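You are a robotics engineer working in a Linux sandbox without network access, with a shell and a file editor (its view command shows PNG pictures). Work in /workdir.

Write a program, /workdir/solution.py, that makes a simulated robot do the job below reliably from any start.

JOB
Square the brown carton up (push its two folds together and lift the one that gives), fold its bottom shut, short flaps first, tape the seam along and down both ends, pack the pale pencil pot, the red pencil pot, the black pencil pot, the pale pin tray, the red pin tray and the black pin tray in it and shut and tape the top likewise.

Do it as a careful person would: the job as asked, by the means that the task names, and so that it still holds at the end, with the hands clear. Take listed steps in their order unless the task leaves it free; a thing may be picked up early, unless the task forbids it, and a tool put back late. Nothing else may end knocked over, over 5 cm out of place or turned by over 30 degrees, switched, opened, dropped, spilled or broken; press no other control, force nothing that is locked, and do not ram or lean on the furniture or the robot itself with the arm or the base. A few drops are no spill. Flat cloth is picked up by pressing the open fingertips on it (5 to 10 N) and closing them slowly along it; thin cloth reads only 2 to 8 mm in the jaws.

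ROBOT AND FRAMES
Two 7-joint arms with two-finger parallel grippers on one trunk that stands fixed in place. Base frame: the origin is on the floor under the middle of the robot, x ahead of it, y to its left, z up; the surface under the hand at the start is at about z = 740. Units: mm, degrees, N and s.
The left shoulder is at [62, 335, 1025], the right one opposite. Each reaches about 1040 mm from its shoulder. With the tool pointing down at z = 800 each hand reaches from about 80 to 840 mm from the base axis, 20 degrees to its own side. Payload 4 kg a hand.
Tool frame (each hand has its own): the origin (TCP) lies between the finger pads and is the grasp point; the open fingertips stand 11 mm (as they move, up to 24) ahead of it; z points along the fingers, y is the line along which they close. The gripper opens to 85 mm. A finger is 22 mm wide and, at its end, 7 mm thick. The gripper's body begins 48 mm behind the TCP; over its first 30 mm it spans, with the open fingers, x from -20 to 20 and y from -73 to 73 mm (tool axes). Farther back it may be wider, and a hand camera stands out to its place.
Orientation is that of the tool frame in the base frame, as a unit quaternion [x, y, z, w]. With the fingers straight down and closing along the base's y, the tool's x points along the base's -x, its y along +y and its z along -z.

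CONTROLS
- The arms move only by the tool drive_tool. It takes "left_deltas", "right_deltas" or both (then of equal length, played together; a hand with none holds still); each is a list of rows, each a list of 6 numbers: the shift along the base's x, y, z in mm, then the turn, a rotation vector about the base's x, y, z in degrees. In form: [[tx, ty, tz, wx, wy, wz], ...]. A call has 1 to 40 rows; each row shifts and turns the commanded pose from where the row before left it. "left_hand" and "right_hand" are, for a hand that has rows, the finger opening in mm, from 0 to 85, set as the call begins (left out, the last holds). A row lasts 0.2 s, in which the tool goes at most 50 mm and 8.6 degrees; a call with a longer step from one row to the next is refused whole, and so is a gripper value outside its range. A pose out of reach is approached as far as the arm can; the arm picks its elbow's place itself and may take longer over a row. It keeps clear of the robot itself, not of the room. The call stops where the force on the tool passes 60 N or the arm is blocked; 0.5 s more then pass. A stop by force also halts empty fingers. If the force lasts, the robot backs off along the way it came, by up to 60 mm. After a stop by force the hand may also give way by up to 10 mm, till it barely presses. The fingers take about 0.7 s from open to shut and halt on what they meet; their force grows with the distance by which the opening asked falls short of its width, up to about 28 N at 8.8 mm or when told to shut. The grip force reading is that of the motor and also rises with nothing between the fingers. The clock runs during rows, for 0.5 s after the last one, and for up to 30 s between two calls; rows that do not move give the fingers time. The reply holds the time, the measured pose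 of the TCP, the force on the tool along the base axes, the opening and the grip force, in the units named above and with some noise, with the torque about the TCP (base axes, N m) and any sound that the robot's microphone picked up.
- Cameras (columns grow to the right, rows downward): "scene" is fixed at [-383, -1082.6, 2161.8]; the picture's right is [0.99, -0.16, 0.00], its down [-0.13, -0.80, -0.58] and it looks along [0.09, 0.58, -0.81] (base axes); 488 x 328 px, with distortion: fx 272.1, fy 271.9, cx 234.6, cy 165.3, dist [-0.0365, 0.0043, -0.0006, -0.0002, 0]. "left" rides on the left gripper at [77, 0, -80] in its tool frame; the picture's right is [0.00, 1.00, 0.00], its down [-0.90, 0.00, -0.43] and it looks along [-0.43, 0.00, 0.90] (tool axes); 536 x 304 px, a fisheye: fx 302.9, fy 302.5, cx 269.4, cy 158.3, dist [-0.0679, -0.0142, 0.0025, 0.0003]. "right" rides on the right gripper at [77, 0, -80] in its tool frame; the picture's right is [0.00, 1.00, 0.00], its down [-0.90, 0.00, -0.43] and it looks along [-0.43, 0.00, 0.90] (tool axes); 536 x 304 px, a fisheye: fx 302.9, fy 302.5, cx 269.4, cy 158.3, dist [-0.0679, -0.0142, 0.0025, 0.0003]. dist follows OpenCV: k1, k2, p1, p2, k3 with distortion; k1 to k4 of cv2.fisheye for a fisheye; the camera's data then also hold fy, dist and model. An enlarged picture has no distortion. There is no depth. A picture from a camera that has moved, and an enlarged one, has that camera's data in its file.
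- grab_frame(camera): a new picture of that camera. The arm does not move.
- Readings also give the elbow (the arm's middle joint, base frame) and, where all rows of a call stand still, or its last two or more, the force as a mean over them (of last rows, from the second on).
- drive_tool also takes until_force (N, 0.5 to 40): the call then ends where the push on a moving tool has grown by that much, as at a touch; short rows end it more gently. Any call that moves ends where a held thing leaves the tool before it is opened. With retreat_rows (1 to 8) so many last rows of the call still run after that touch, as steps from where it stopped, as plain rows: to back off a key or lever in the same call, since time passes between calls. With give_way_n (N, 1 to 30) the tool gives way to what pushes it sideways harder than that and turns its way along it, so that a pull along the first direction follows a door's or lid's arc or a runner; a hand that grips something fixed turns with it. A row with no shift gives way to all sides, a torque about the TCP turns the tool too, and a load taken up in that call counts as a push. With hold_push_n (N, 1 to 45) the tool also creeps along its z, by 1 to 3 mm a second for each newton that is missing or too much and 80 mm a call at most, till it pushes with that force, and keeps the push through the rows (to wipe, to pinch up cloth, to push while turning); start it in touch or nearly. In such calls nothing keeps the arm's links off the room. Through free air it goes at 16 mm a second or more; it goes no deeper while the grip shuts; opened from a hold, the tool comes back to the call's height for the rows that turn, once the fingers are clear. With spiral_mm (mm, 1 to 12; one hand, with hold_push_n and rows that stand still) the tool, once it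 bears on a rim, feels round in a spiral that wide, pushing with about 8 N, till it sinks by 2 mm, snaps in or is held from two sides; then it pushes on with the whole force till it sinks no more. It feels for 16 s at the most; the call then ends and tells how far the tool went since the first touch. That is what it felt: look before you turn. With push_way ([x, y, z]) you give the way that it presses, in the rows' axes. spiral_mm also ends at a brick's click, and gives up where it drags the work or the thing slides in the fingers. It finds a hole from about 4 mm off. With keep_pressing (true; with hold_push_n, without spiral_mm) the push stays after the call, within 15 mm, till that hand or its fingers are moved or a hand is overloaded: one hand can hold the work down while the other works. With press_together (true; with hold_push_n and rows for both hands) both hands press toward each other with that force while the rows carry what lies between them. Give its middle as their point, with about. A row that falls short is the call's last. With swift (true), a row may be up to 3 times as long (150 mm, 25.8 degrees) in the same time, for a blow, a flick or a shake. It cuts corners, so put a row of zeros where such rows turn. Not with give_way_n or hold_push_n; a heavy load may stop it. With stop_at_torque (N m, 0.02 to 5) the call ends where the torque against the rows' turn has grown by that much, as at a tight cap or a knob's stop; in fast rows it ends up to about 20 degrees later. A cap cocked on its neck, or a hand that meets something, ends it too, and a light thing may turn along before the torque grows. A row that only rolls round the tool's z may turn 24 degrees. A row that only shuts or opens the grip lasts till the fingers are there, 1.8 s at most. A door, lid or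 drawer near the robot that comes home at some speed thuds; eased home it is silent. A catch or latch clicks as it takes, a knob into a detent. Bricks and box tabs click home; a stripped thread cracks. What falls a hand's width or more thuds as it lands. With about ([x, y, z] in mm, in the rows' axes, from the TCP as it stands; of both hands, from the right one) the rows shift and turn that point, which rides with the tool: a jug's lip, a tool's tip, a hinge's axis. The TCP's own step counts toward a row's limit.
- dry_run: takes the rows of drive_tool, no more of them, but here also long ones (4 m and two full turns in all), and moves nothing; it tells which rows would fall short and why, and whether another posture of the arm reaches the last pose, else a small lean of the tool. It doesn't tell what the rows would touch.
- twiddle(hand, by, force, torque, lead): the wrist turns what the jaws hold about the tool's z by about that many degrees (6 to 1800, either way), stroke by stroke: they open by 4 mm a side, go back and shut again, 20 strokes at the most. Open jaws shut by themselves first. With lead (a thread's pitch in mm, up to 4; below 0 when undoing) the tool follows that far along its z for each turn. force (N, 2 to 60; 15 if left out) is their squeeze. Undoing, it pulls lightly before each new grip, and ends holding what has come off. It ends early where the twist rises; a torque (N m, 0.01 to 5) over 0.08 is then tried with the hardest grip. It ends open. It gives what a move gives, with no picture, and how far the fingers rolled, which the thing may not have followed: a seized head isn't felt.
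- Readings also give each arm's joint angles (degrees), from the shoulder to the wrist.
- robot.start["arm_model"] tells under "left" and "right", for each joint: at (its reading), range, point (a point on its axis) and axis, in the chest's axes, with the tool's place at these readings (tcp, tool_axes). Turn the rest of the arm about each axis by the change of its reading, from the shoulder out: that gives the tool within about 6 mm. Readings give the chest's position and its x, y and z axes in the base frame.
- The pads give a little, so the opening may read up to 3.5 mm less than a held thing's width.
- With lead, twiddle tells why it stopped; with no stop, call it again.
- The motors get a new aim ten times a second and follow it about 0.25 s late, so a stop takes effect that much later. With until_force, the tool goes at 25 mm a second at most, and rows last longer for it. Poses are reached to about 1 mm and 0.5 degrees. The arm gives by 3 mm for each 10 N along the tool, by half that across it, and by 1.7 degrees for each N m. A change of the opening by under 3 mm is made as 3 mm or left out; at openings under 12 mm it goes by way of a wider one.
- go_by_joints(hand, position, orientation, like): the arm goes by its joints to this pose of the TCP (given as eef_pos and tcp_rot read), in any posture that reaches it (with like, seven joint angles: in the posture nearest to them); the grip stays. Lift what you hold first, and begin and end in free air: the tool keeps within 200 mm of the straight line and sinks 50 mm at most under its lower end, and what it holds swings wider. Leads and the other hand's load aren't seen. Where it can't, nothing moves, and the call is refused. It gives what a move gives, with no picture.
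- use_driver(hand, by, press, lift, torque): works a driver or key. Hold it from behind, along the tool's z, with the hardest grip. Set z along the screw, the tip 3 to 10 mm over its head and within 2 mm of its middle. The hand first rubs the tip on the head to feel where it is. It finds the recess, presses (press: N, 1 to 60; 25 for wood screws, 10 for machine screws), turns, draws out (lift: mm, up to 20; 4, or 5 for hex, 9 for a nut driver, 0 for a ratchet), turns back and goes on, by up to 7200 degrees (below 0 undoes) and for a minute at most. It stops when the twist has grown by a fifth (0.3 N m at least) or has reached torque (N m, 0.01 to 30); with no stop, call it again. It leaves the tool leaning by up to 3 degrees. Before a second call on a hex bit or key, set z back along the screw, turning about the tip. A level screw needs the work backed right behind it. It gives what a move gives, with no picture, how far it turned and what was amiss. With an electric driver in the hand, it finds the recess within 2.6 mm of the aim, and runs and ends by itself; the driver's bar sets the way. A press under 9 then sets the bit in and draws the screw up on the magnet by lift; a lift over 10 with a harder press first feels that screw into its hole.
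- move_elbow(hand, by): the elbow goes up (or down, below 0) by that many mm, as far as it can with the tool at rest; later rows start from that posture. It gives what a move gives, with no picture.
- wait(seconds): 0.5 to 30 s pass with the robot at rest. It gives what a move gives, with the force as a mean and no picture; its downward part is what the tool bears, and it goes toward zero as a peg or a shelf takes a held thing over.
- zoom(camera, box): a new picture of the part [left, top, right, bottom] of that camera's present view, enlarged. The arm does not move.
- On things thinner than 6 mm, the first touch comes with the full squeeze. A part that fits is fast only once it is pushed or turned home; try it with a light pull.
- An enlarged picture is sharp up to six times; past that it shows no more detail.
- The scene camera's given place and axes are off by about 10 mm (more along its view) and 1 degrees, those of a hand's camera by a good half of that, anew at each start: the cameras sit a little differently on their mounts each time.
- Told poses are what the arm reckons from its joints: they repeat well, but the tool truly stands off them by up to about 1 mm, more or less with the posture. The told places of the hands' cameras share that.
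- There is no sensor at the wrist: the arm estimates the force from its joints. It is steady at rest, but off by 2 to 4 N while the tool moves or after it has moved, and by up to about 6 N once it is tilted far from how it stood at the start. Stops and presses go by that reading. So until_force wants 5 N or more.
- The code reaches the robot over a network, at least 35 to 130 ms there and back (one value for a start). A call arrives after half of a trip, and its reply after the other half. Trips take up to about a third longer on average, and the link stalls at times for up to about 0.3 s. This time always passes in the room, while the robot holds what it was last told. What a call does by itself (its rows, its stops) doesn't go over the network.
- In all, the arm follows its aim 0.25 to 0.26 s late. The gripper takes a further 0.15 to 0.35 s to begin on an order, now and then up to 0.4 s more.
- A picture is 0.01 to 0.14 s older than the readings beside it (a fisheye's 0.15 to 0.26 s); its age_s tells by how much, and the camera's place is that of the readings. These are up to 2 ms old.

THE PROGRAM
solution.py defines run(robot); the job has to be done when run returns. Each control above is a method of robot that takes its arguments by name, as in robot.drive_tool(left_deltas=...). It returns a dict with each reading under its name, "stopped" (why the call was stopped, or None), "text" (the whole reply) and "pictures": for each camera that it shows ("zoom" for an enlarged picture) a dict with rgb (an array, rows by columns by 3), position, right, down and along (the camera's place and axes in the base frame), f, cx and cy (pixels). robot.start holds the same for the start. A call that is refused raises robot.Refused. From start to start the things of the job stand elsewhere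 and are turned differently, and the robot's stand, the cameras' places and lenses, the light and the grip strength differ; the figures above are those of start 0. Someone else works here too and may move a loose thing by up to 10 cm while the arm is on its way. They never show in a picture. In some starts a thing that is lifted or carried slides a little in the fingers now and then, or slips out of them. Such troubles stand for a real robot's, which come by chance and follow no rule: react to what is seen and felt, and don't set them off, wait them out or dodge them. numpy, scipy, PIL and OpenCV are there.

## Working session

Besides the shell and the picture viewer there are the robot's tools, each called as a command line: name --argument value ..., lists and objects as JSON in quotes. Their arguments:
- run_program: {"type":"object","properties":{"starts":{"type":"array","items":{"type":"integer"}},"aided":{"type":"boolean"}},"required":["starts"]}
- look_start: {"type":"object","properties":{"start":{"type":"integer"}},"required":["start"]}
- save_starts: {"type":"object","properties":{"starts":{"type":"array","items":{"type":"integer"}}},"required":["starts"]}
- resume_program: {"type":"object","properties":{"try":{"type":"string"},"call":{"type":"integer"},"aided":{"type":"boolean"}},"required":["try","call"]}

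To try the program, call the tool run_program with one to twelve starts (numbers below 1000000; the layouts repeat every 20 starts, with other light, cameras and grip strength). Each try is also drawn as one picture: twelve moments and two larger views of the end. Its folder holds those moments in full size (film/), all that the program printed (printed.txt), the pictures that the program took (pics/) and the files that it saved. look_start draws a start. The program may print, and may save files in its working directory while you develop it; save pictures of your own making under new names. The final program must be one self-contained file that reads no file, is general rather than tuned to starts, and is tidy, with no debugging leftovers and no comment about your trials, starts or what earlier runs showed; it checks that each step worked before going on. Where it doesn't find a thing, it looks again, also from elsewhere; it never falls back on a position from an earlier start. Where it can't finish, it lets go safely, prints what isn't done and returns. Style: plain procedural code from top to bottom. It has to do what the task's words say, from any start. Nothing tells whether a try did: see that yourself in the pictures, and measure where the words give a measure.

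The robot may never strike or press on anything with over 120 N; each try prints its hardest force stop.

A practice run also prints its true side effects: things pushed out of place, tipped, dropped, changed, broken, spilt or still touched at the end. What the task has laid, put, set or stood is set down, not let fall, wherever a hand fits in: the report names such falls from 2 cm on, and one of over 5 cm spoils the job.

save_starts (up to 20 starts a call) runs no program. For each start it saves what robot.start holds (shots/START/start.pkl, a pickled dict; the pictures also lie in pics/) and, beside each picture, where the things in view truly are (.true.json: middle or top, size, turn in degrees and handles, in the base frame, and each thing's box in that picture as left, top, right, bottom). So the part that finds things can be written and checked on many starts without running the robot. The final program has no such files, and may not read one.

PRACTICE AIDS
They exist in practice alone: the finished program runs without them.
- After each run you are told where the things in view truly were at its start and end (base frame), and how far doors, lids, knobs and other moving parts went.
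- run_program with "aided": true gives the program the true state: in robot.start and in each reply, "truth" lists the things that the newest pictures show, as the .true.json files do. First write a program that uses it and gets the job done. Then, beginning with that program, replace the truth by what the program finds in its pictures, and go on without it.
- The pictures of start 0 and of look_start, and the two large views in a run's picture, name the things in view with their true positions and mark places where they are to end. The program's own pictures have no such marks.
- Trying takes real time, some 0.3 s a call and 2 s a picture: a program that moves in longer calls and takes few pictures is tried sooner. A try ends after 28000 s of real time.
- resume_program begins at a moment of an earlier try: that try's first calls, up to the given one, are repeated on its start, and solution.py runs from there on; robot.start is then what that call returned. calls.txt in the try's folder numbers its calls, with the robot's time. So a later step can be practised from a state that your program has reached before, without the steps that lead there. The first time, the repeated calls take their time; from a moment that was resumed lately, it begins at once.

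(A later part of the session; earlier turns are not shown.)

```bash
cd /workdir; cat s/e_job.py | sed -n 1,420p
```

```text
# ---------------------------------------------------------------- looking

def shoot(hand):
    picture = now.robot.grab_frame(camera=hand)['pictures'][hand]
    return read_picture(hand, picture, {h: (pose_of(h), gap_of(h)) for h in HANDS})


def shoot_from(views):
    """A shot from each of the hands' poses."""
    travel(views, 85, give=120)
    shots = []
    for poses in zip(*views.values()):
        move({hand: [pose] for hand, pose in zip(views, poses)}, rest=1, give=np.inf)
        shots += [shoot(hand) for hand in views]
    return shots


def shoot_whole_table():
    views = {}
    for hand, middle in (('left', 120), ('right', -380)):
        out = -SIDE[hand]
        views[hand] = [view_pose((x, middle + out * y, z), (to_x, middle + out * to_y, TABLE), -heading(-out * roll)[0])
                       for x, y, z, to_x, to_y, roll in ((420, -60, 1170, 480, 40, 70), (470, 0, 1340, 490, 0, 0),
                                                         (440, 60, 1170, 480, -80, -80), (460, 0, 1170, 420, -70, 0))]
    return shoot_from(views)


def survey():
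    """Find the table and all the things on it, and calibrate the cameras on them."""
    shots = shoot_whole_table()
    now.table_edges = table_edges(shots)
    regions = {'flat carton': ((470, -260, -90), 280, 45), 'tape gun': ((480, -550, 0), 280, 75),
               'leaflet': ((740, -240, -90), 280, 36)}
    regions.update({name: ((480, 140, 0), 400, 45 if size is POT else 90) for name, size in ITEMS.items()})
    now.places, sure = {}, {}
    for name, (guess, span, swing) in regions.items():
        now.places[name] = search(name, shots, np.array(guess, float), span, swing)[0]
    calibrate(shots)
    now.places = {}
    for name, region in regions.items():
        now.places[name], sure[name] = locate(name, shots, *region, trusted=False)
    calibrate(shots)
    now.table_edges = table_edges(shots)
    for name in regions:
        if sure[name] < (0.4 if name == 'leaflet' else SURE):
            look_at(name)
    now.gun_home = now.gun_parking = now.places['tape gun']


def views_of(name, place, offsets):
    """Views of a thing; offsets are outward, away from the robot, and up. Each hand looks at the carton from
    its own side, while the nearer hand alone looks at a small thing, more from above."""
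    u, v = heading(place[2] if name in SQUARED else -90)
    hands = [HANDS[int(place[1] < -50)]] if name in LIES else HANDS
    middle = np.array([*place[:2], TABLE + 60])
    return {hand: [view_pose(middle + SIDE[hand] * (out - 190 * (name in LIES)) * u + away * v + up * UP, middle - 25 * v, -v)
                   for out, away, up in offsets] for hand in hands}


def glance(name, hands, tolerance=12):
    """Whether the hands, as they stand, see the thing still in its place. Its place is brought up to date."""
    expected, shots = now.places[name], [shoot(hand) for hand in hands]
    place, sure = locate(name, shots, expected, 130, 90 if name in ITEMS else 45)
    report(name, place, sure, shots)
    if sure >= SURE:
        now.places[name] = place
    return sure >= GLIMPSED and apart(place, expected) < tolerance


def check_still(name, hands):
    """A last look before the fingers touch the standing carton. Returns its top and its axes."""
    expected = now.places[name]
    if not glance(name, hands):
        raise Failed(f'the {name} is no longer where it was')
    moved = apart(now.places[name], expected) > 4
    now.places[name] = np.r_[(now.places[name] if moved else expected)[:3], expected[3:]]
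    return top_of(name)


def look_for(guesses, offset=(210, -30, 400)):
    """Find a thing afresh by the best of the guesses at its name and place. If need be look from further places,
    at the whole table, and once more at the likeliest spot."""
    def rank(name, place, sure):
        """The taped carton looks much the same whichever way up it is, but for where the tape is."""
        return sure + (0.3 * taped_ends(name, place, now.shots).mean() if tumbled and place[4:].max() > 60 else 0)
    tumbled, around, likeliest = len(set(SQUARED) & set(dict(guesses))) > 1, [(130, -110, 520), (280, 40, 460)], (0, None)
    first = [(110, -70, 400), (270, 0, 380)] if guesses[0][0] == now.lost else [offset]
    for offsets, span, needed in ((first, 130, 0.72), (around, 280, 0.72), (None, 600, 0.72), (around, 90, SURE)):
        if needed == SURE:
            guesses = [(name, np.r_[likeliest[1][:3], guess[3:]]) for name, guess in guesses]
        views, found = offsets and views_of(*guesses[0], offsets), []
        for hand in set(HANDS) - set(views or HANDS):
            stand_by(hand)
        now.shots = shoot_from(views) if views else shoot_whole_table()
        for name, guess in guesses:
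            found.append((name, *locate(name, now.shots, guess, span, 180 if name in LIES else 45)))
            report(*found[-1], now.shots)
            if name in LIES and found[-1][2] > 0.92:
                break
        if tumbled:
            best = max(found, key=lambda entry: entry[2])[:2]
            found += [(name, *locate(name, now.shots, in_room_of(best, name, guess), 20, 6)) for name, guess in guesses]
        name, place, sure = max(found, key=lambda entry: rank(*entry))
        report(name, place, sure, [])
        if sure >= (0.4 if name == 'leaflet' else needed + 0.08 * (name == now.lost and name in ITEMS)):
            now.places = others(*dict(guesses)) | {name: place}
            return name
        likeliest = max((sure + (0 if views else 0.15), place), likeliest, key=lambda entry: entry[0])
    raise NotFound(f'the {name} is not to be found')


def look_at(name):
    place = now.places[name]
    lies = [np.r_[place[:3], lie] for lie in [()] + LIES.get(name, [])]
    look_for([(name, guess) for guess in [place] + lies[len(place) == 3:] * (name in LIES)])


def come_near(name, plan, gap, **how):
    """Bring the hands to the start of the paths that plan gives, till the thing is seen to be still in place."""
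    for _ in range(4):
        expected, paths = now.places[name], plan()
        travel(paths, gap, **how)
        if glance(name, list(paths)):
            return
        if now.places[name] is expected:
            look_at(name)
            if len(now.places[name]) != len(expected):
                raise Failed(f'the {name} has fallen over')
            if apart(now.places[name], expected) < 12:
                return travel(plan(), gap, **how)
    raise Failed(f'the {name} does not stay in one place')


# ---------------------------------------------------------------- the tape gun

def take(name, hand, width, grip=None):
    """Shut the fingers, which should stop at that width."""
    opening = gap_of(hand)
    set_fingers(hand, 0)
    if not width[0] < gap_of(hand) < width[1]:
        set_fingers(hand, round(min(opening, 85)))
        raise Failed(f'the fingers missed the {name}')
    position, rotation = pose_of(hand)
    now.held, now.holder, now.grip, now.taken_at = name, hand, grip, (position, rotation)
    now.load = [(solid - position) @ rotation for solid in shape(name, now.places[name])]


def grip_gun(slant, onward=[]):
    grip = gun_grip(slant)

    def path():
        pose = on_lying_gun(now.places['tape gun'], grip)
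        return [shifted(pose, 30 * UP - 80 * pose[1][:, 2]), shifted(pose, 40 * UP), pose]
    come_near('tape gun', lambda: {'right': path() + onward}, 45, like=GUN_POSTURE if slant else None)
    move({'right': path()[1:2]}, step=15, rest=1)
    if not glance('tape gun', ['right']):
        raise Failed('the tape gun is no longer under the hand')
    descend({'right': path()[1:]})
    take('tape gun', 'right', (16, 27), grip)


def release_gun(place):
    now.held, now.places['tape gun'] = None, place
    set_fingers('right', 45)
    move({'right': [shifted(now.aim['right'], 70 * UP)]}, step=20)


def find_gun():
    expected = now.places['tape gun']
    if not glance('tape gun', ['right'], 50):
        look_at('tape gun')
        if len(now.places['tape gun']) != len(expected):
            raise Failed('the tape gun has fallen over')


def slide_gun(goal):
    """Slide the gun along the table, if it is not there yet."""
    for _ in range(3):
        if apart(now.places['tape gun'], goal) < 12:
            return
        grip_gun(0, [on_lying_gun(place, gun_grip(0)) for place in between(now.places['tape gun'], goal)])
        move({'right': [on_lying_gun(place, now.grip) for place in between(now.places['tape gun'], goal)]},
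             step=12, swing=4, rest=1)
        release_gun(goal)
        find_gun()
    raise Failed('the tape gun does not go where it should')


def bring_gun(goal):
    """Get the gun to goal: slide it where the way is free, else carry it."""
    if sliding('tape gun', goal):
        slide_gun(handy_place())
        grip_gun(15 if stretch('right', [shifted(on_lying_gun(goal, gun_grip(50)), 80 * UP)]) else 50)
        put_gun_down(goal)
    slide_gun(goal)


def lay_gun_flat():
    """Take the gun that stands on its edge to where there is room, and lay it on its plate."""
    goal = handy_place()
    come_near('tape gun', lambda: {'right': laying_path(now.places['tape gun'])[:2] + laying_path(goal)[1:]}, 85)
    descend({'right': laying_path(now.places['tape gun'])[1:2]})
    take('tape gun', 'right', (40, 68))
    move({'right': [laying_path(place)[1] for place in between(now.places['tape gun'], goal)] + laying_path(goal)[2:-1]},
         step=12, swing=4, rest=1, give=15)
    now.held, now.places['tape gun'] = None, goal[:3]
    set_fingers('right', 85)
    move({'right': laying_path(goal)[-1:]}, step=8, give=15)


def pull_gun_clear():
    shift, swerve = pulling_choice()
    come_near('tape gun', lambda: {'right': pulling_path(now.places['tape gun'], shift, swerve)}, 45)
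    path = pulling_path(now.places['tape gun'], shift, swerve)
    descend({'right': path[1:2]}, 10)
    move({'right': path[2:]}, step=6, give=20)
    now.places['tape gun'] = np.r_[now.places['tape gun'][:2] + shift[:2], now.places['tape gun'][2:]]


def turn_gun_over():
    slide_gun(handy_place())
    roll = min((-180, 180), key=lambda roll: least_strain('right', overturning_path(now.places['tape gun'], roll)))
    come_near('tape gun', lambda: {'right': overturning_path(now.places['tape gun'], roll)}, 45)
    path = overturning_path(now.places['tape gun'], roll)
    descend({'right': path[1:2]})
    take('tape gun', 'right', (16, 27))
    move({'right': path[2:-12]}, step=15, swing=7, give=15)
    move({'right': path[-12:]}, step=10, rest=1, give=15)
    release_gun(now.places['tape gun'][:3])


def recover_gun():
    """Get the gun to lie on its plate where it can be taken, if it has fallen otherwise."""
    for _ in range(6):
        place = now.places['tape gun']
        if len(place) == 3 and not gun_hindrance(place):
            return
        stand_by('left')
        if gun_hindrance(place):
            pull_gun_clear()
        elif place[3] < 135:
            lay_gun_flat()
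        else:
            turn_gun_over()
        look_at('tape gun')
    raise Failed('the tape gun does not come to lie on its plate within reach')


def park_gun():
    now.gun_parking = parking_place()
    slide_gun(now.gun_parking)


def check_grip():
    """See how the gun sits in the fingers, by the red hub of its roll."""
    (position, rotation), shot = pose_of('right'), shoot('right')

    def grip_at(change):
        return now.grip[0] + change[:3], spin(change[3:]) @ now.grip[1]

    def hub(change):
        grip = grip_at(change)
        return [position + (drum(*HUB[:2], 37.5, HUB[2:]) - grip[0]) @ grip[1] @ rotation.T]
    tape = shot.rgb[..., 1] - shot.rgb[..., 2]
    shot.clear[:] = 1
    shot.rgb, level = np.dstack([tape] * 3), 0.4 * np.percentile(np.append(tape[shot.warm > 0.9], 0.5), 80)
    change, sure = fit(hub, np.zeros(6), np.array([10, 1, 8, 1.5, 10, 1.5]), [shot], (16, 9, 4, 2), lambda _: level - tape)
    report('grip', change, sure, [shot], hub(change))
    if sure < 0.5 or gap_of('right') < 16:
        raise Failed('the tape gun has turned in the fingers')
    now.grip = grip_at(change)


def carry_gun(path):
    way = way_with_gun(path)
    report('height', joints_of('right'), way[6][0][2], [])
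    move({'right': way + path[:1]}, step=20, swing=7, rest=1, give=15)
    now.aim['right'] = pose_of('right')


def put_gun_down(place):
    carry_gun([shifted(on_lying_gun(place, now.grip), rise * UP) for rise in (80, 0)])
    with suppress(Failed):
        check_grip()
    pose = on_lying_gun(place, now.grip)
    move({'right': [shifted(pose, -8 * UP)]}, step=5, rest=1, touch=7, give=15)
    release_gun(place)
    find_gun()


# ---------------------------------------------------------------- squaring and turning the carton

def drag_flat_carton(goal):
    """Slide the flat carton with two fingertips pressed on it."""
    def path(away):
        start = now.places['flat carton']
        return ([dragging_pose(start, away, height) for height in (200, 25)]
                + [dragging_pose(place, away, 3) for place in between(start, goal)] + [dragging_pose(goal, away, 25)])
    planes = obstacles(others('flat carton'))
    away = cheapest(range(-85, 86, 17), lambda away: (away + 85) / 100 + stretch('right', path(away)),
                    lambda away: crowding(hand_skin(path(away), 85), planes, 15),
                    lambda away: least_strain('right', path(away)))[0]
    come_near('flat carton', lambda: {'right': path(away)}, 85)
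    move({'right': path(away)[1:2]})
    move({'right': path(away)[2:]}, step=5, swing=2)
    now.places['flat carton'] = goal
    look_at('flat carton')


def square_up():
    """Push the folds together till the walls rise, bend them well past square, and let them come back."""
    def poses(angles, apart=0, rise=0):
        return {hand: [shifted(squaring_pose(hand, now.places['flat carton'], angle, apart), rise * UP) for angle in angles]
                for hand in HANDS}

    def approach():
        for _ in range(2):
            goal = squaring_place()
            if np.array_equal(goal, now.places['flat carton']):
                break
            drag_flat_carton(goal)
        return {hand: poses([2], 16, 150)[hand] + way for hand, way in poses([2, 80, 135]).items()}
    if 'flat carton' not in now.places:
        return
    come_near('flat carton', approach, 50)
    move(poses([2], 16, 30), rest=1)
    if not glance('flat carton', HANDS):
        raise Failed('the flat carton is no longer between the hands')
    descend(poses([2], 16))
    now.outcomes = [('lying carton', squared_place(now.places['flat carton']))]
    move(poses([2]), step=3, give=15)
    move(poses(np.arange(4, 136, 2.5)), rest=4, give=15)
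    move(poses(np.arange(132, 84, -2.5)), rest=1, give=15)
    move(poses([85], 40), step=8)
    if look_for(now.outcomes + [('flat carton', now.places['flat carton'])]) == 'flat carton':
        raise Failed('the carton has fallen flat again')


def attitudes(place):
    """The four ways up that the carton may be once its bottom is taped."""
    return [(name, carton_at(*place[:3], **{end: (90,) * 4})) for name, end in (
        ('lying carton', 'lower'), ('upright carton', 'lower'), ('lying carton', 'upper'), ('inverted carton', 'upper'))]


def squeeze():
    """The force with which the hands press on what is between them."""
    return (force_on('left') - force_on('right')) @ unit(now.aim['left'][0] - now.aim['right'][0]) / 2


def carry(goal_name, goal):
    """Take the carton between both hands to goal."""
    def paths():
        ends = name, now.places[name], goal_name, goal
        return {hand: carrying_path(hand, *ends, styles[hand]) for hand in HANDS}

    def approach():
        planes = obstacles(others(name))
        styles.update({hand: carrying_style(hand, name, now.places[name], goal_name, goal, planes)[0] for hand in HANDS})
        return {hand: [shifted(path[0], 130 * UP)] + path for hand, path in paths().items()}
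    name, styles = carton(), {}
    come_near(name, approach, SPREAD)
    descend({hand: path[:1] for hand, path in paths().items()})
    now.outcomes = attitudes(goal) if now.places[name][4:].max() > 60 else [(goal_name, goal), (name, now.places[name])]
    pressed, *legs, released = [{hand: [path[i]] for hand, path in paths().items()} for i in range(1, 12)]
    free = squeeze()
    move(pressed, step=6, rest=2, give=12)
    for leg in legs:
        report('carry', None, squeeze() - free, [])
        if squeeze() - free < 2.5:
            raise Failed('the carton is not fast between the hands')
        move(leg, step=5 if leg is legs[-1] else 18, swing=5, give=np.inf)
    move(released, step=6, give=12)
    if look_for(now.outcomes) != goal_name or apart(now.places[goal_name], goal) > 60:
        raise Failed('the carton has not come along')


def stand_bottom_up():
    carry('inverted carton', work_place(carton(), 'inverted carton'))


def stand_upright():
    if carton() == 'lying carton' and now.places[carton()][4] > 45:
        stand_bottom_up()
    if carton() == 'inverted carton':
        now.packing_place = work_place(carton(), 'upright carton')
        carry('lying carton', resting_place(now.packing_place))
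    carry('upright carton', now.packing_place)


# ---------------------------------------------------------------- the flaps

def with_flaps(name, *angles):
    return np.r_[now.places[name][:4], angles, now.places[name][8:]]


def look_at_flaps(name, *expected):
    """Find the carton afresh. Returns its upper flaps' angles: left, right, near and far."""
    look_for([(name, with_flaps(name, *(expected or now.places[name][4:8])))])
    now.places[name] = with_flaps(name, *flap_angles(name, now.shots))
    report(name, now.places[name], 0, [])
    return now.places[name][4:8]


def fold_flaps(name):
    """Fold the short flaps in and hold them, then fold the long flaps over them."""
    left, right, near, far = look_at_flaps(name)
    top, u, v = top_of(name)

    def leaning(angle, camera_side):
        return tool_axes(-UP * cos(angle) + u * sin(angle), camera_side)

    def short(hand, angle, stand_off=0, lean=-22):
        point, normal = flap_face(top + 26 * v, SIDE[hand] * u, True, angle,
                                  np.interp(angle, [55, 90], [64, 42 if hand == 'left' else 66]))
        point = point + normal * (1.5 + stand_off)
        if hand == 'left':
            return touching(point, normal, leaning(35, -u))
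        return touching(point, normal, leaning(lean, v), 85, 1)
```

```bash
cd /workdir; sed -n 1,3p runs/088_start109/calls.txt | cut -c1-300; sed -n 560,700p runs/088_start109/calls.txt | cut -c1-200
```

```text
1 1.0 s drive_tool
2 7.8 s go_by_joints
3 11.8 s drive_tool
560 1419.9 s drive_tool
561 1424.5 s drive_tool
562 1433.5 s drive_tool
563 1436.7 s drive_tool
564 1436.7 s grab_frame
565 1441.1 s drive_tool
566 1443.5 s drive_tool
567 1444.9 s drive_tool
568 1445.0 s grab_frame
569 1447.1 s drive_tool
570 1450.4 s go_by_joints
571 1451.6 s drive_tool
572 1452.4 s drive_tool
573 1455.8 s go_by_joints
574 1460.0 s drive_tool
575 1461.0 s drive_tool
576 1461.1 s grab_frame
577 1461.2 s grab_frame
578 1462.5 s drive_tool
579 1464.3 s drive_tool
580 1465.3 s drive_tool
581 1465.4 s grab_frame
582 1465.5 s grab_frame
583 1466.6 s drive_tool
584 1484.0 s go_by_joints
585 1486.2 s drive_tool
586 1486.2 s grab_frame
587 1488.2 s drive_tool
588 1488.2 s grab_frame
589 1491.2 s drive_tool
590 1493.6 s drive_tool
591 1500.6 s drive_tool
592 1502.0 s move_elbow
593 1502.0 s grab_frame
594 1502.9 s drive_tool
595 1507.5 s go_by_joints
596 1509.3 s drive_tool
597 1509.4 s grab_frame
598 1513.5 s drive_tool
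599 1515.2 s drive_tool
600 1516.8 s drive_tool
601 1519.9 s drive_tool
602 1521.5 s drive_tool
603 1524.8 s drive_tool
604 1529.4 s drive_tool
605 1532.4 s drive_tool
606 1534.4 s drive_tool
607 1540.2 s drive_tool
608 1541.9 s drive_tool
609 1545.3 s drive_tool
610 1547.3 s drive_tool
611 1552.9 s drive_tool
612 1553.8 s move_elbow
613 1554.7 s move_elbow
614 1554.7 s grab_frame
615 1557.0 s drive_tool
616 1558.6 s drive_tool
617 1561.3 s drive_tool
618 1562.7 s drive_tool
619 1564.1 s drive_tool
620 1565.0 s drive_tool
621 1569.6 s drive_tool
622 1578.6 s drive_tool
623 1581.8 s drive_tool
624 1581.8 s grab_frame
625 1586.1 s drive_tool
626 1588.5 s drive_tool
627 1589.9 s drive_tool
628 1590.0 s grab_frame
629 1591.9 s drive_tool
630 1595.0 s go_by_joints
631 1596.2 s drive_tool
632 1597.0 s drive_tool
633 1600.3 s go_by_joints
634 1604.5 s drive_tool
635 1605.5 s drive_tool
636 1605.5 s grab_frame
637 1605.6 s grab_frame
638 1607.0 s drive_tool
639 1608.9 s drive_tool
640 1609.8 s drive_tool
641 1609.9 s grab_frame
642 1610.0 s grab_frame
643 1611.1 s drive_tool
644 1627.9 s go_by_joints
645 1630.1 s drive_tool
646 1630.2 s grab_frame
647 1632.1 s drive_tool
648 1632.2 s grab_frame
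649 1635.1 s drive_tool
650 1637.7 s drive_tool
651 1644.8 s drive_tool
652 1646.2 s move_elbow
653 1646.2 s grab_frame
654 1647.1 s drive_tool
655 1651.7 s go_by_joints
656 1653.5 s drive_tool
657 1653.5 s grab_frame
658 1658.4 s drive_tool
659 1660.1 s drive_tool
660 1662.3 s drive_tool
661 1664.6 s drive_tool
662 1667.9 s drive_tool
663 1672.2 s drive_tool
664 1675.1 s drive_tool
665 1680.8 s drive_tool
666 1682.6 s drive_tool
667 1686.0 s drive_tool
668 1687.9 s drive_tool
669 1693.5 s drive_tool
670 1694.8 s move_elbow
671 1695.6 s move_elbow
672 1695.7 s grab_frame
673 1697.8 s drive_tool
674 1699.3 s drive_tool
675 1701.9 s drive_tool
676 1703.3 s drive_tool
677 1704.7 s drive_tool
678 1705.5 s drive_tool
679 1710.1 s drive_tool
680 1719.1 s drive_tool
681 1722.3 s drive_tool
682 1722.3 s grab_frame
683 1726.6 s drive_tool
684 1729.2 s drive_tool
685 1730.6 s drive_tool
686 1730.6 s grab_frame
687 1732.7 s drive_tool
688 1736.0 s go_by_joints
689 1737.2 s drive_tool
690 1738.0 s drive_tool
691 1741.3 s go_by_joints
692 1745.5 s drive_tool
693 1746.5 s drive_tool
694 1746.6 s grab_frame
695 1746.7 s grab_frame
696 1748.1 s drive_tool
697 1749.9 s drive_tool
698 1750.9 s drive_tool
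699 1751.0 s grab_frame
700 1751.1 s grab_frame
```

View /workdir/runs/088_start109/film.png

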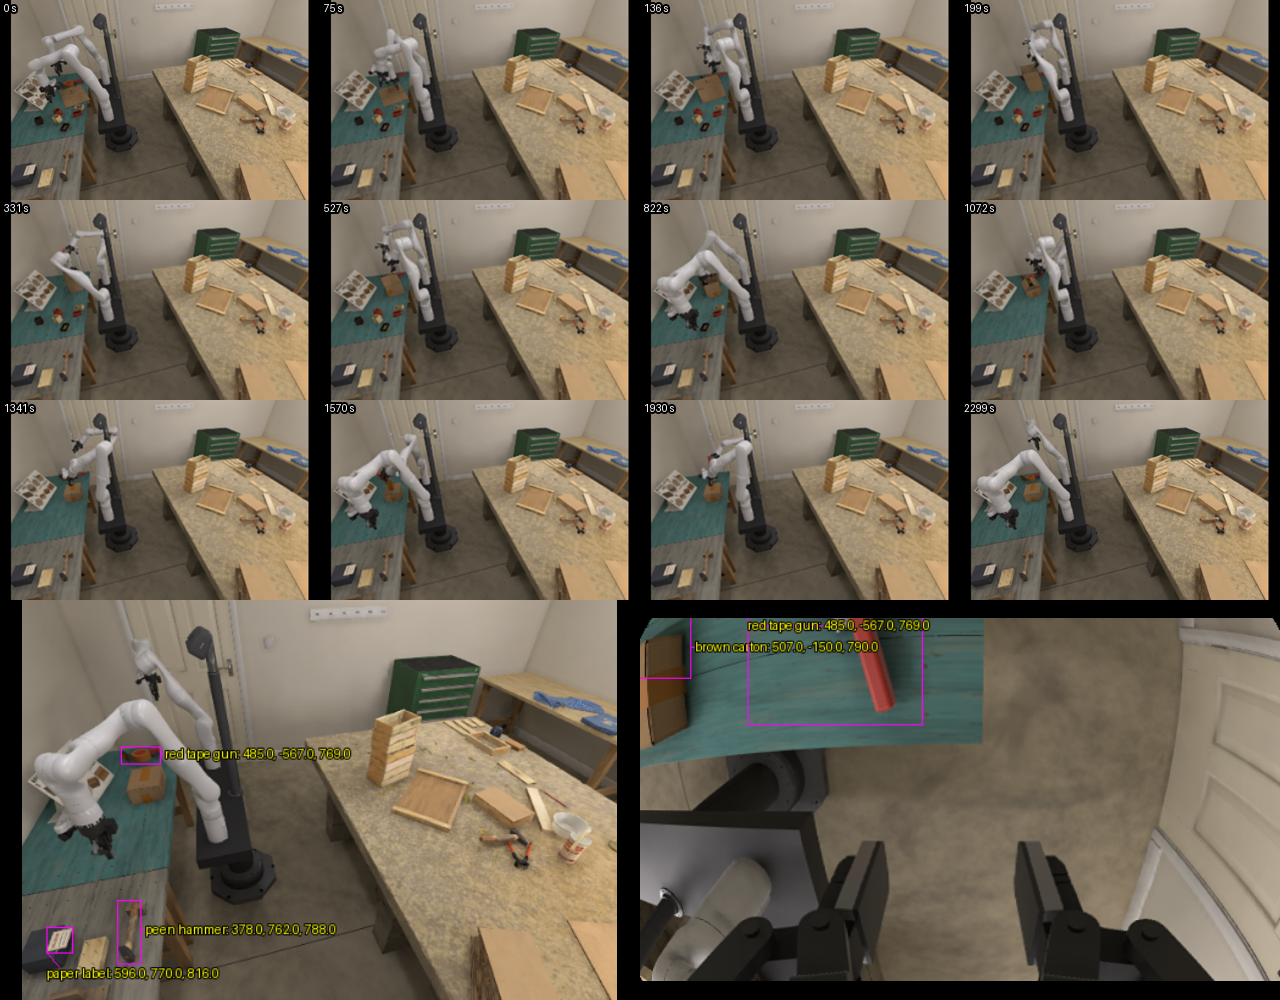

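```bash
cd /workdir; sed -n 421,764p s/e_job.py
```

```text
    def long(hand, angle, press=0):
        """A push on its face would shove the light carton along, so a long flap is taken down by its edge."""
        out = SIDE[hand] * v
        point, _ = flap_face(top + (-68 if hand == 'left' else 45) * u, out, False, angle,
                             FLAP - np.interp(angle, [10, 35, 70], [7, 2.5, 0]))
        point = point + (1.5 * abs(sin(angle)) - press) * UP + np.interp(angle, [0, 60, 90], [2, 3, 18]) * out
        return touching(point, UP, leaning(35, v)) if hand == 'left' else touching(point, UP, leaning(0, v), 85)

    def fold_long(hand, start):
        over = shifted(long(hand, start), 28 * UP)
        move({hand: [raised(hand, now.aim[hand], over[0][2]), over]}, step=25)
        move({hand: [long(hand, start)]}, step=5, give=12)
        stopped = move({hand: [long(hand, angle) for angle in np.linspace(start, 90, 18)] + [long(hand, 90, 8)]},
                       step=8, rest=3, give=15, touch=35)
        report('fold', None, 0, [])
        if not stopped and force_on(hand)[2] < 3 or pose_of(hand)[0][2] > long(hand, 90)[0][2] + 6:
            raise Failed('a long flap has not come down')
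    begin = min(left, right, 0)
    travel({hand: [shifted(short(hand, begin, 22), 70 * UP), short(hand, 95, lean=0), long(hand, 0), long(hand, 90)]
            for hand in HANDS}, 85)
    top, u, v = check_still(name, HANDS)
    set_fingers('left', 0)
    now.outcomes = [(name, with_flaps(name, *angles)) for angles in ((48, 48, near, far), (88, 88, 50, 50))]
    if max(near, far) < 30:
        descend({hand: [short(hand, begin, 22)] for hand in HANDS})
        move({hand: [short(hand, angle) for angle in np.linspace(begin - 5, 95, 16)] + [short(hand, 95, lean=0)]
              for hand in HANDS}, step=8, swing=4, give=12)
    fold_long('left', near)
    fold_long('right', far)
    move({hand: [shifted(now.aim[hand], 90 * UP)] for hand in HANDS}, step=12)
    if look_at_flaps(name, 88, 88, 50, 50).min() < 25:
        raise Failed('the flaps have sprung open')
    now.places[name][4:6] = 88


def spread_long_flaps():
    """Bend both long flaps outward, so that a hand gets down between them."""
    name = 'upright carton'
    top, u, v = top_of(name)

    def inside(hand, angle):
        point, normal = flap_face(top, SIDE[hand] * v, False, angle, 66)
        return touching(point - 1.5 * normal, -normal, tool_axes(-UP * cos(30) - SIDE[hand] * u * sin(30), -v))
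    travel({hand: [shifted(inside(hand, 22), 70 * UP), inside(hand, -42)] for hand in HANDS}, 0)
    top, u, v = check_still(name, HANDS)
    move({hand: [inside(hand, 22)] for hand in HANDS}, step=15)
    move({hand: [inside(hand, angle) for angle in np.linspace(15, -42, 12)] for hand in HANDS}, step=8, rest=2, give=12)
    move({hand: [inside(hand, -25), inside(hand, 0), shifted(inside(hand, 0), 60 * UP)] for hand in HANDS}, step=12)
    if look_at_flaps(name, 0, 0, -16, -16)[2:].max() > -5:
        raise Failed('a long flap has not stayed out')


# ---------------------------------------------------------------- taping

def tape_is_on(name):
    """Whether the tape shows all along the seam and well down both ends."""
    look_for([(name, with_flaps(name, 90, 90, 90, 90))], (300, -30, 350))
    top, u, v = top_of(name)
    seam = np.any([tape_shows(shot, top + 2 * UP + between(-102 * u, 102 * u, 30), v) for shot in now.shots], axis=0)
    ends = taped_ends(name, now.places[name], now.shots)
    report('tape', np.array([seam.mean(), *ends]), 0, [])
    return seam.mean() > 0.9 and ends.min() > 0.75


def lay_tape(name):
    """One strip: up the right end, along the seam and down the left end, where it is torn off."""
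    top, u, v = top_of(name)

    def on_wall(*where):
        return roller_on_wall(top, u, now.grip, *where)

    def on_top(*where):
        return roller_on_top(top, u, now.grip, *where)

    def roll(*poses, step=5):
        move({'right': poses}, step=step, swing=4, rest=2, give=20)
        report('roll', None, now.last['text'].count('rip,'), [])
        if gap_of('right') > 28:
            raise Failed('the tape gun has twisted in the fingers')

    def raise_elbow():
        """At its highest the elbow keeps the forearm off the mast."""
        for _ in range(2):
            command('move_elbow', hand='right', by=200)

    def press(pose_at, normal):
        """Set the roller down with the force that lays tape. Returns the stand-off at which it has it."""
        free, stand_off = force_on('right'), 0
        for count in range(6):
            roll(pose_at(stand_off), step=3)
            missing = 8 - (force_on('right') - free) @ normal
            if abs(missing) < 1.5 + 0.3 * count:
                return stand_off
            stand_off -= np.clip(missing, -5, 5) * (1 if missing > 6 else 0.6)
        raise Failed('the roller does not find the carton')

    if apart(now.places['tape gun'], now.gun_parking) > 30:
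        slide_gun(handy_place())
    grip_gun(50)
    carry_gun(taping_path(name, now.places[name])[:2])
    command('move_elbow', hand='right', by=80)
    check_grip()
    straddle, steady = steadying_poses(name, now.places[name])
    travel({'left': [shifted(straddle, 90 * UP), straddle, shifted(straddle, 40 * UP), shifted(steady, 40 * UP), steady]}, 80)
    top, u, v = check_still(name, ['left'])
    now.outcomes = [(name, with_flaps(name, 90, 90, 90, 90))]
    move({'left': [shifted(straddle, -17 * UP)]}, step=7, give=25)

    move({'right': [on_wall(1, -LEG, 0, 20)]}, step=25)
    roll(on_wall(1, -LEG, 0, 7))
    stand_off = press(lambda s: on_wall(1, -LEG, 8, s), u)
    roll(on_wall(1, -6, 8, stand_off))
    roll(on_top(110, 120, 0, 6), on_top(104, 118, 0, 6), step=3)
    stand_off = press(lambda s: on_top(104, 118, 8, s), UP)
    roll(on_top(0, 118, 8, stand_off))

    move({'left': [shifted(straddle, 40 * UP)]}, {'left': 85}, step=10)
    move({'left': [shifted(steady, 40 * UP), shifted(steady, 8 * UP)]}, {'left': 0}, step=20, give=25)
    move({'left': [shifted(steady, -17 * UP)]}, step=4, give=25)
    roll(*[on_top(0, pitch, 2, stand_off) for pitch in np.linspace(118, 40, 12)], step=45)
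    raise_elbow()
    check_grip()
    for along in (0, -50):
        roll(on_top(along, 40, 8, stand_off), on_top(along - 51, 39, 8, stand_off))
        raise_elbow()
    roll(on_wall(-1, 8, 0, 2), on_wall(-1, 0, 0, 2), step=3)
    stand_off = press(lambda s: on_wall(-1, -8, 8, s - 6), -u)
    roll(on_wall(-1, -LEG, 8, stand_off - 6))
    roll(on_wall(-1, -LEG, 0, 10), on_wall(-1, -LEG, 0, 95), step=8)

    move({'left': [shifted(steady, 40 * UP)]}, step=10, give=25)
    move({'left': [shifted(steady, 200 * UP + [0, 150, 0])]}, give=np.inf)
    move({'right': [on_wall(-1, 50, 0, 70)]}, step=25)
    carry_gun([on_top(170, 100, 0, 35)])
    put_gun_down(now.gun_parking)


def tape_seam(name):
    if not (now.outcomes and tape_is_on(name)):
        lay_tape(name)
        if not tape_is_on(name):
            raise Failed('the tape does not cover the seam and both ends')
    if apart(now.places['tape gun'], now.gun_parking) > 30:
        bring_gun(now.gun_parking)


# ---------------------------------------------------------------- packing

def lower(hand, put, leeway):
    """Lower a pot or tray to its pose, or within the leeway of it, feeling round for a way where it catches.
    Returns whether it stands."""
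    for count, nudge in enumerate([(0, 0), (0, 0), (-6, 0), (6, 0), (0, -6), (0, 6), *product((-9, 9), (-6, 6))]):
        goal = shifted(put, put[1] @ [*nudge, 0])
        move({hand: [shifted(goal, UP * (now.aim[hand][0][2] - goal[0][2]))]}, step=5, give=10)
        move({hand: [shifted(goal, -4 * UP)]}, step=5, rest=1, touch=6, give=10)
        report('put', None, pose_of(hand)[0][2] - put[0][2], [])
        if pose_of(hand)[0][2] < put[0][2] + (leeway if count else 8):
            return True
        move({hand: [shifted(now.aim[hand], 8 * UP)]}, step=5, give=10)
    return False


def shift_item(name):
    """Take a pot or tray by one of its walls and set it down in the carton, or on its way there."""
    choice = []

    def path():
        return item_path(name, *choice[1:])

    def approach():
        choice[:] = packing_choice(name)[0]
        stand_by(other(choice[0]))
        return {choice[0]: path()}
    come_near(name, approach, 24, height=1020)
    hand, _, goal = choice
    move({hand: [shifted(path()[1], 52 * UP)]}, step=20, rest=1)
    if not glance(name, [hand], 8):
        raise Failed(f'the {name} is no longer under the hand')
    if move({hand: path()[1:2]}, step=5, rest=1, touch=8):
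        if name in now.fallen:
            now.places[name] = np.r_[now.places[name], UPSIDE_DOWN]
            return
        raise Failed('something is in the way of the fingers')
    take(name, hand, (2, 9))
    move({hand: path()[2:-1]}, step=30, rest=1)
    expected = now.places[carton()]
    if goal is None and glance(carton(), [hand], 16):
        now.places[carton()] = expected
    above, put = path()[-2:]
    move({hand: [above]})
    if not lower(hand, put, 56 if now.untidy and ITEMS[name] is TRAY else 26):
        now.blocked += [name] * now.untidy
        raise Failed(f'the {name} does not go down into its place')
    now.held, now.places = None, others(name) | ({} if goal is None else {name: goal})
    set_fingers(hand, 15)
    move({hand: [shifted(now.aim[hand], 25 * UP)]}, step=8)
    move({hand: [above]}, step=25)


def tip_item(name):
    """Take a pot or tray out into the open. If it has fallen over, give it a quarter turn toward standing."""
    hand, goal, leans, flip, quarter = tipping_choice(name)[0]
    width = width_of(name, quarter)
    gap = round(min(85, width + 18))
    stand_by(other(hand))
    come_near(name, lambda: {hand: tipping_path(name, goal, leans, flip, quarter)}, gap, height=1020)
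    path = tipping_path(name, goal, leans, flip, quarter)
    descend({hand: path[1:3]})
    take(name, hand, (width - 7, width + 4))
    move({hand: path[3:-1]}, step=25, swing=6)
    move({hand: [shifted(path[-1], -4 * UP)]}, step=5, rest=1, touch=6, give=10)
    now.held, place = None, tipped(goal, leans)
    set_fingers(hand, gap)
    move({hand: path[-2:-1]}, step=15)
    if leans[0] != leans[1]:
        opening = turn(UP, place[2]) @ spin(place[3:]) @ UP
        place = place[:3] if opening[2] > 0.5 else np.r_[place[:2], np.degrees(np.arctan2(*opening[1::-1])), ON_SIDE]
    now.places[name] = place
    look_at(name)


def pack(name):
    for _ in range(9):
        if name not in now.places:
            return
        if len(now.places[name]) > 3 or hemmed_in(name):
            tip_item(name)
        else:
            shift_item(name)
    raise Failed(f'the {name} does not get into the carton')


# ---------------------------------------------------------------- the job

def let_go():
    """Let go of what is held, which then has to be looked for."""
    now.lost, now.held, now.lost_at = now.held, None, pose_of(now.holder)[0]
    set_fingers(now.holder, round(gap_of(now.holder) + 20))


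def put_back():
    """Lower what is held, by feel, where it was taken from."""
    hand, name = now.holder, now.held
    position, rotation = now.taken_at if name in ITEMS else (now.taken_at[0], now.aim[hand][1])
    move({hand: [raised(hand, (position, rotation), 1090)]}, step=25, give=np.inf)
    if name in ITEMS:
        move({hand: [(position + 50 * UP, rotation)]}, step=25, give=np.inf)
    move({hand: [(position - 12 * UP, rotation)]}, step=5, touch=7, give=20)
    let_go()


def withdraw():
    """After a mishap: give way to whatever presses, set down what is held, and take the hands up and aside."""
    if now.held == 'tape gun' and now.aim['right'][0][2] < GUN_HEIGHT + 10:
        let_go()
    for hand in HANDS:
        push = force_on(hand) * [1, 1, 0]
        if np.linalg.norm(push) > 7:
            move({hand: [shifted(now.aim[hand], 20 * unit(push))]}, step=8, give=np.inf)
    for hand in HANDS:
        move({hand: [shifted(now.aim[hand], 40 * UP)]}, step=10, give=np.inf)
        move({hand: [raised(hand, now.aim[hand], 1090)]}, step=25, rest=1, give=np.inf)
        now.aim[hand] = pose_of(hand)
    if now.held:
        stand_by(other(now.holder))
    if now.held == 'tape gun' and now.grip:
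        with suppress(Failed):
            put_gun_down(now.gun_parking)
    if now.held:
        put_back()
    for hand in sorted(HANDS, key=lambda hand: SIDE[hand] * now.aim[hand][0][1] > 0):
        stand_by(hand)


def look_for_lost():
    """Find what has been lost. A pot or tray that was lost over the carton and is nowhere else lies in it."""
    name, place = now.lost, now.places[now.lost]
    now.fallen.add(name)
    back = (place[:2] - now.lost_at[:2]) / 2
    now.places[name] = np.r_[now.lost_at[:2] + back / max(1, np.linalg.norm(back) / 70), place[2]]
    try:
        look_at(name)
    except NotFound:
        if name not in ITEMS or np.linalg.norm(now.lost_at[:2] - now.places[carton()][:2]) > 220:
            raise
        print(f'The {name} is not on the table; it is taken to have fallen into the carton')
        now.places, now.untidy = others(name), True
    now.lost = None


def look_again():
    """Find the carton as it was, or as the step that went wrong may have left it, and what has been lost."""
    look_for([(carton(), now.places[carton()])] + now.outcomes)
    if now.lost:
        look_for_lost()
    recover_gun()


def attempt(what, step):
    """Do a step, over again where it goes wrong. Returns whether it is done."""
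    now.outcomes = []
    for count in range(9):
        try:
            if count:
                withdraw()
                look_again()
            step()
            return True
        except Exception as trouble:
            print(f'Trouble while trying to {what}: {trouble}')
    return False


def begin(robot):
    now.robot, now.last, now.held, now.lost = robot, robot.start, None, None
    now.aim = {hand: pose_of(hand) for hand in HANDS}
    now.mount = {hand: np.zeros(6) for hand in HANDS}
    now.table_colour, now.fallen, now.blocked, now.untidy = {}, set(), [], False
    read_arms(robot.start)


STEPS = [('find the things', survey),
         ('make room for the carton', park_gun),
         ('square the carton up', square_up),
         ('stand it bottom up', stand_bottom_up),
         ('fold its bottom shut', lambda: fold_flaps('inverted carton')),
         ('tape its bottom', lambda: tape_seam('inverted carton')),
         ('stand it upright', stand_upright),
         ('open its top', spread_long_flaps),
         *[(f'pack the {name}', lambda name=name: pack(name)) for name in ITEMS],
         ('fold its top shut', lambda: fold_flaps('upright carton')),
         ('tape its top', lambda: tape_seam('upright carton')),
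         ('put the tape gun back', lambda: bring_gun(home_place()))]


def run(robot):
    begin(robot)
    for done, (what, step) in enumerate(STEPS):
        if not attempt(what, step):
            print('Not done:', '; '.join(what for what, _ in STEPS[done:]))
            break
    with suppress(Failed, robot.Refused):
        withdraw()
```

```bash
cd /workdir; cat s/dev.py; cat w/mk.py; cat w/ld.py; cat w/t29.py
```

```text
import pickle, base64, traceback, time as _time, zlib
np.set_printoptions(precision=1, suppress=True, linewidth=200)
def log(s): open('log.txt', 'a').write(s + '\n')
def truths():
    return {t['name'].replace('brown carton ', '').replace('brown carton', 'carton'): t for t in getattr(now, 'truth', [])}
def report(name, place, sure, shots, solids=None):
    T = truths(); s = ''
    if name in ITEMS or name == 'tape gun':
        t = T.get('red tape gun' if name == 'tape gun' else name)
        if t: per = 90 if 'pot' in name else 360 if 'gun' in name else 180; s = 'err %s' % np.r_[place[:2] - t['centre'][:2], (place[2] - t['yaw'] + per / 2) % per - per / 2]
    elif name in SQUARED:
        ws = [np.array(T[w]['centre']) for w in ('left wall', 'right wall') if w in T]
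        if len(ws) == 2: s = 'err %s' % (carton_frame(name, place)[0] - (ws[0] + ws[1]) / 2)
        s += ' ' + ' '.join(f"{n.replace(' flap','').replace('bottom','B').replace('top','T').replace(' wall','W').replace(' ','')[0]}{n.split()[1][0]}={v['now']:.0f}" for n, v in sorted(T.items(), key=lambda e: e[0].split()[1:2]) if 'now' in v and n not in ('back wall', 'right wall'))
    elif name == 'grip' and 'red tape gun' in T:
        t = T['red tape gun']; p, R = pose_of('right'); g = now.grip[0] + place[:3], spin(place[3:]) @ now.grip[1]; Rg = R @ g[1].T; pg = p - Rg @ g[0]
        s = 'true centre %s handle %s' % (Rg.T @ (t['centre'] - pg), Rg.T @ (t['handles'][0] - pg) - [-93.4, -17, 0])
    elif place is None: s = 'F %s %s' % (force_on('left'), force_on('right'))
    log('  %.0f %s %s %.2f %s' % (now.last['time'], name, '' if place is None else place.round().astype(int) if len(place) > 6 else place, sure, s))
    if shots:
        now.count += 1; ims = []
        for shot in shots:
            im = np.ascontiguousarray(shot.picture['rgb'][:, :, ::-1]); so = solids or shape(name, place)
            w, n = outline(so, shot)
            for q in project(shot, w @ np.vstack(so)): cv2.circle(im, tuple(q.round().astype(int).tolist()), 0, (0, 255, 255), -1)
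            ims.append(im)
        cv2.imwrite('v%03d_%s.png' % (now.count, name.replace(' ', '_')), np.hstack(ims))
        pickle.dump((name, place, [(s.hand, s.picture, s.hands) for s in shots], now.mount, now.table_colour, now.truth), open('v%03d.pkl' % now.count, 'wb'))
def shoot(hand):
    r = now.robot.grab_frame(camera=hand)
    if now.truth_time != now.last['time']: now.truth, now.truth_time = [], now.last['time']
    now.truth = now.truth + r.get('truth', [])
    hands = {h: (pose_of(h), gap_of(h)) for h in HANDS}
    shot = read_picture(hand, r['pictures'][hand], hands)
    return shot
KEEP = ('blocked', 'untidy', 'fallen', 'mount', 'table_colour', 'places', 'table_edges', 'gun_home', 'gun_parking', 'held', 'holder', 'taken_at', 'grip', 'load', 'packing_place', 'lie')
def run(robot):
    begin(robot); now.scene = SNAP and robot.grab_frame(camera="scene")["pictures"]["scene"]; now.count = 0; now.truth = []; now.truth_time = -1
    if STATE: now.__dict__.update(pickle.loads(zlib.decompress(base64.b64decode(STATE))))
    exec(PATCH)
    for i, (what, step) in list(enumerate(STEPS))[FIRST:LAST]:
        now.step = i; t0 = _time.process_time(); log('%d %s t %.1f' % (i, what, now.last['time']))
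        try:
            if not attempt(what, step): _print('GAVE UP at', i, what); return
        except Exception:
            mishap(_sys.exc_info()[1], True); return
        open('state%02d.txt' % (i + 1), 'w').write('%s\n%s' % (now.last['time'], base64.b64encode(zlib.compress(pickle.dumps({k: getattr(now, k) for k in KEEP if hasattr(now, k)}))).decode()))
    if LAST > 17: withdraw(); _print('DONE', now.last['time'])
import sys as _sys
class Enough(Exception): pass
def mishap(trouble, last=False):
    if trouble is None: return
    tb = traceback.extract_tb(_sys.exc_info()[2]); now.mishaps = getattr(now, 'mishaps', 0) + 1
    s = ' '.join(['%.0f' % now.last['time'], '>'.join('%s:%d' % (f.name, f.lineno) for f in tb[1:] if f.name not in ('attempt', '<lambda>')), str(trouble)[:110], *[l[:150] for l in now.last['text'].split('\n') if 'reach' in l or 'heard' in l]])
    _print(s); log('!! ' + s)
    if now.mishaps >= MISHAPS and not last: raise Enough()
_print = print
def print(*a): mishap(_sys.exc_info()[1]) if a[0].startswith('Trouble') else (_print(*a), log('!! ' + a[0]))
JOINTS = True
_command = command
DROPS = {}
def inject(control, arguments):
    """Practice only: open the fingers in mid carry, to rehearse the recovery."""
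    f = _sys._getframe(3); key = now.holder + '_deltas' if now.held else None
    if control != 'drive_tool' or key not in arguments or f.f_code.co_name not in ('carry_gun', 'shift_item') or len(arguments[key]) < 10 or 'until_force' in arguments: return
    if not hasattr(now, 'rng'): now.rng = np.random.default_rng(int(abs(now.robot.start['left_eef_pos'][0] * 1000 + now.robot.start['right_eef_pos'][1] * 10)) + int(now.robot.start['pictures'].get('scene', {'rgb': np.zeros(1)})['rgb'].sum()))
    tag = now.step; ps = DROPS.get(tag, [])
    if not ps or getattr(now, 'seen_take', None) is now.taken_at: return
    now.seen_take = now.taken_at; p = ps.pop(0)
    if now.rng.random() > p: return
    rows = arguments[key]; gun = now.held == 'tape gun'
    k = int(now.rng.integers(4, min(len(rows) - 2, 30))) if gun else int(now.rng.integers(2, max(3, len(rows) - 5)) if now.rng.random() < 0.5 else now.rng.integers(max(2, len(rows) - 14), len(rows) - 2))
    _command(control, **{key: rows[:k]}); at = pose_of(now.holder)[0]
    _command(control, **{key: (rows[k:] + [[0] * 6] * 5)[:4], now.holder + '_hand': round(gap_of(now.holder) + 14)})
    _command(control, **{key: [[0] * 6] * 7, now.holder + '_hand': 0})
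    log('  INJECT %s row %d of %d at %s' % (now.held, k, len(rows), at.round()))
    return 'left the tool'
def command(control, **arguments):
    if DROPS and (stopped := inject(control, arguments)): return stopped
    try: stopped = _command(control, **arguments)
    except now.robot.Refused as e:
        open('trace.txt', 'a').write('%.1f REFUSED %s %s %s\n' % (now.last['time'], arguments.get('hand'), np.round(arguments.get('like', 0)), str(e)[:60])); raise
    f = _sys._getframe(1)
    while f.f_code.co_name in ('move', 'set_fingers', 'roll', 'command', 'travel', 'descend', 'press', 'change_posture', '<genexpr>'): f = f.f_back
    T = {t['name'].replace('brown carton ', '').replace('brown carton', 'carton'): t for t in now.last.get('truth', [])}
    s = '%.1f %s:%d' % (now.last['time'], f.f_code.co_name, f.f_lineno - f.f_code.co_firstlineno)
    for h in HANDS:
        if h + '_deltas' in arguments or arguments.get('hand') == h or stopped: s += ' %s%s F%s g%.0f' % (h[0].upper(), pose_of(h)[0].round().astype(int), force_on(h).round().astype(int), gap_of(h)) + (' J%s E%s' % (np.round(now.last[h + '_joint angles']).astype(int), np.round(now.last[h + '_elbow']).astype(int)) if JOINTS else '')
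    s += ' |' + ' '.join(f"{n.split()[0][0]}{n.split()[1][0]}={v['now']:.0f}" for n, v in sorted(T.items(), key=lambda e: e[0].split()[1:2]) if 'now' in v and n not in ('back wall', 'right wall'))
    for n in ('carton', now.held and now.held.replace('tape gun', 'red tape gun')):
        if n in T: s += ' %s y%.0f t%.0f' % (np.round(T[n]['centre']).astype(int), T[n]['yaw'], T[n]['tilt'])
    s += ''.join(' ' + l for l in now.last['text'].split('\n') if l.startswith('heard')) + (' STOP ' + stopped[:60] if stopped else '')
    open('trace.txt', 'a').write(' '.join(s.split()) + '\n')
    if f.f_code.co_name in SNAP:
        X = next((np.r_[p[:2], 860] for n, p in now.places.items() if 'carton' in n)); p = now.scene
        d = X - p['position']; x, y, z = d @ p['right'], d @ p['down'], d @ p['along']; u, v = p['cx'] + p['f'] * x / z, p['cy'] + p['f'] * y / z; h = 260 * p['f'] / np.linalg.norm(d)
        r = now.robot.zoom(camera='scene', box=[int(u - h), int(v - h), int(u + h), int(v + h)])
        cv2.imwrite('z%06.1f.png' % now.last['time'], r['pictures']['zoom']['rgb'][:, :, ::-1])
    return stopped
import sys,glob,re,os
# [SNAP=fn,fn] mk.py LAST            : from the start up to step LAST
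# mk.py LAST RUN FIRST  : resume from the state that RUN saved before step FIRST
src=''.join(open(f'/workdir/s/{f}.py').read() for f in ('a_head','b_move','c_see','d_plan','e_job','dev'))
last=int(sys.argv[1]); state='';first=0
if len(sys.argv)>2:
    d=glob.glob(f'/workdir/runs/{sys.argv[2]}*')[0]; first=int(sys.argv[3]); t,state=open(f'{d}/state{first:02d}.txt').read().split('\n')
    print(d,'time',t); L=open(d+'/calls.txt').read().splitlines()
    print('\n'.join(l[:110] for l in L if re.search(r'\b%s\b'%re.escape(t),l[:40])))
snap=[s for s in os.environ.get('SNAP','').split(',') if s]
open('/workdir/solution.py','w').write(src+f'\nSTATE={state!r}\nFIRST={os.environ.get("FIRST",first)}\nLAST={last}\nSNAP={snap!r}\nMISHAPS={os.environ.get("MISHAPS",4)}\nPATCH={os.environ.get("PATCH","")!r}\n')
compile(open('/workdir/solution.py').read(),'s','exec')
import pickle,sys,glob
src=''.join(open(f'/workdir/s/{f}.py').read() for f in ('a_head','b_move','c_see','d_plan','e_job'))
exec(compile(src,'s','exec'))
np.set_printoptions(precision=2,suppress=True,linewidth=200)
now.held=now.lost=None; now.blocked=[]; now.untidy=False; now.fallen=set()
def load(p):
    name,place,sh,now.mount,now.table_colour,now.truth=pickle.load(open(glob.glob('/workdir/runs/'+p+'.pkl')[0],'rb'))
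    return name,place,[read_picture(*s) for s in sh]
import zlib,base64,time
read_arms(pickle.load(open('/workdir/shots/3/start.pkl','rb')))
def state(run,k):
    t,s=open(glob.glob(f'/workdir/runs/{run}*/state{k:02d}.txt')[0]).read().split('\n'); now.__dict__.update(pickle.loads(zlib.decompress(base64.b64decode(s))))
import json,os
def pic(f):
    j=json.load(open(f[:-4]+'.json')); j={k:(np.array(v) if isinstance(v,list) else v) for k,v in j.items()}; j['rgb']=cv2.imread(f)[:,:,::-1].copy(); return j
def survey_shots(run):
    d=f'/workdir/runs/{run}/pics/'; fs=[f for f in sorted(glob.glob(d+'*.png')) if '/000_' not in f and 'scene' not in f][:8]; ps=[(f[-8:-4]=='left' and 'left' or 'right',pic(f)) for f in fs]; out=[]
    def pose(p):
        R=np.column_stack([p[k] for k in ('right','down','along')])@CAMERA_AXES.T; return (p['position']-R@CAMERA_AT,R),85
    for i in range(0,8,2):
        hands={h:pose(p) for h,p in ps[i:i+2]}; out+=[read_picture(h,p,hands) for h,p in ps[i:i+2]]
    return out
def true_leaflet(layout):
    for run in sorted(glob.glob('/workdir/runs/0[78]*')):
        if int(run.split('start')[1])%20!=layout: continue
        for f in sorted(glob.glob(run+'/v*.pkl'))[:14]:
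            for t in pickle.load(open(f,'rb'))[5]:
                if t['name']=='leaflet': return np.r_[t['centre'][:2],t['yaw']],t['size']
import ld
from ld import *
import re
def no(name): print('   LOOK AT',name)
ld.look_at=no; old=ld.locate; S={}
def loc(name,*a,**k):
    r=old(name,*a,**k); S[name]=r[1]; return r
ld.locate=loc
T={}
for k in range(20):
    for f in glob.glob(f'/workdir/shots/{k}/**/*.true.json',recursive=True):
        j=json.load(open(f)); j=j if isinstance(j,list) else j.get('things',j)
        for t in j: T.setdefault(k,{})[t['name']]=t
for run in sys.argv[1:]:
    k=int(run.split('start')[1])%20; now.mount={h:np.zeros(6) for h in HANDS}; now.table_colour={}
    shots=survey_shots(run); ld.shoot_whole_table=lambda: shots; t=time.time(); survey()
    print(run,'err %.1f'%max(np.abs(now.places[n][:2]-T[k][n]['centre'][:2]).max() for n in ITEMS),np.array(list(S.values())),'%.0fs'%(time.time()-t),flush=True)
```

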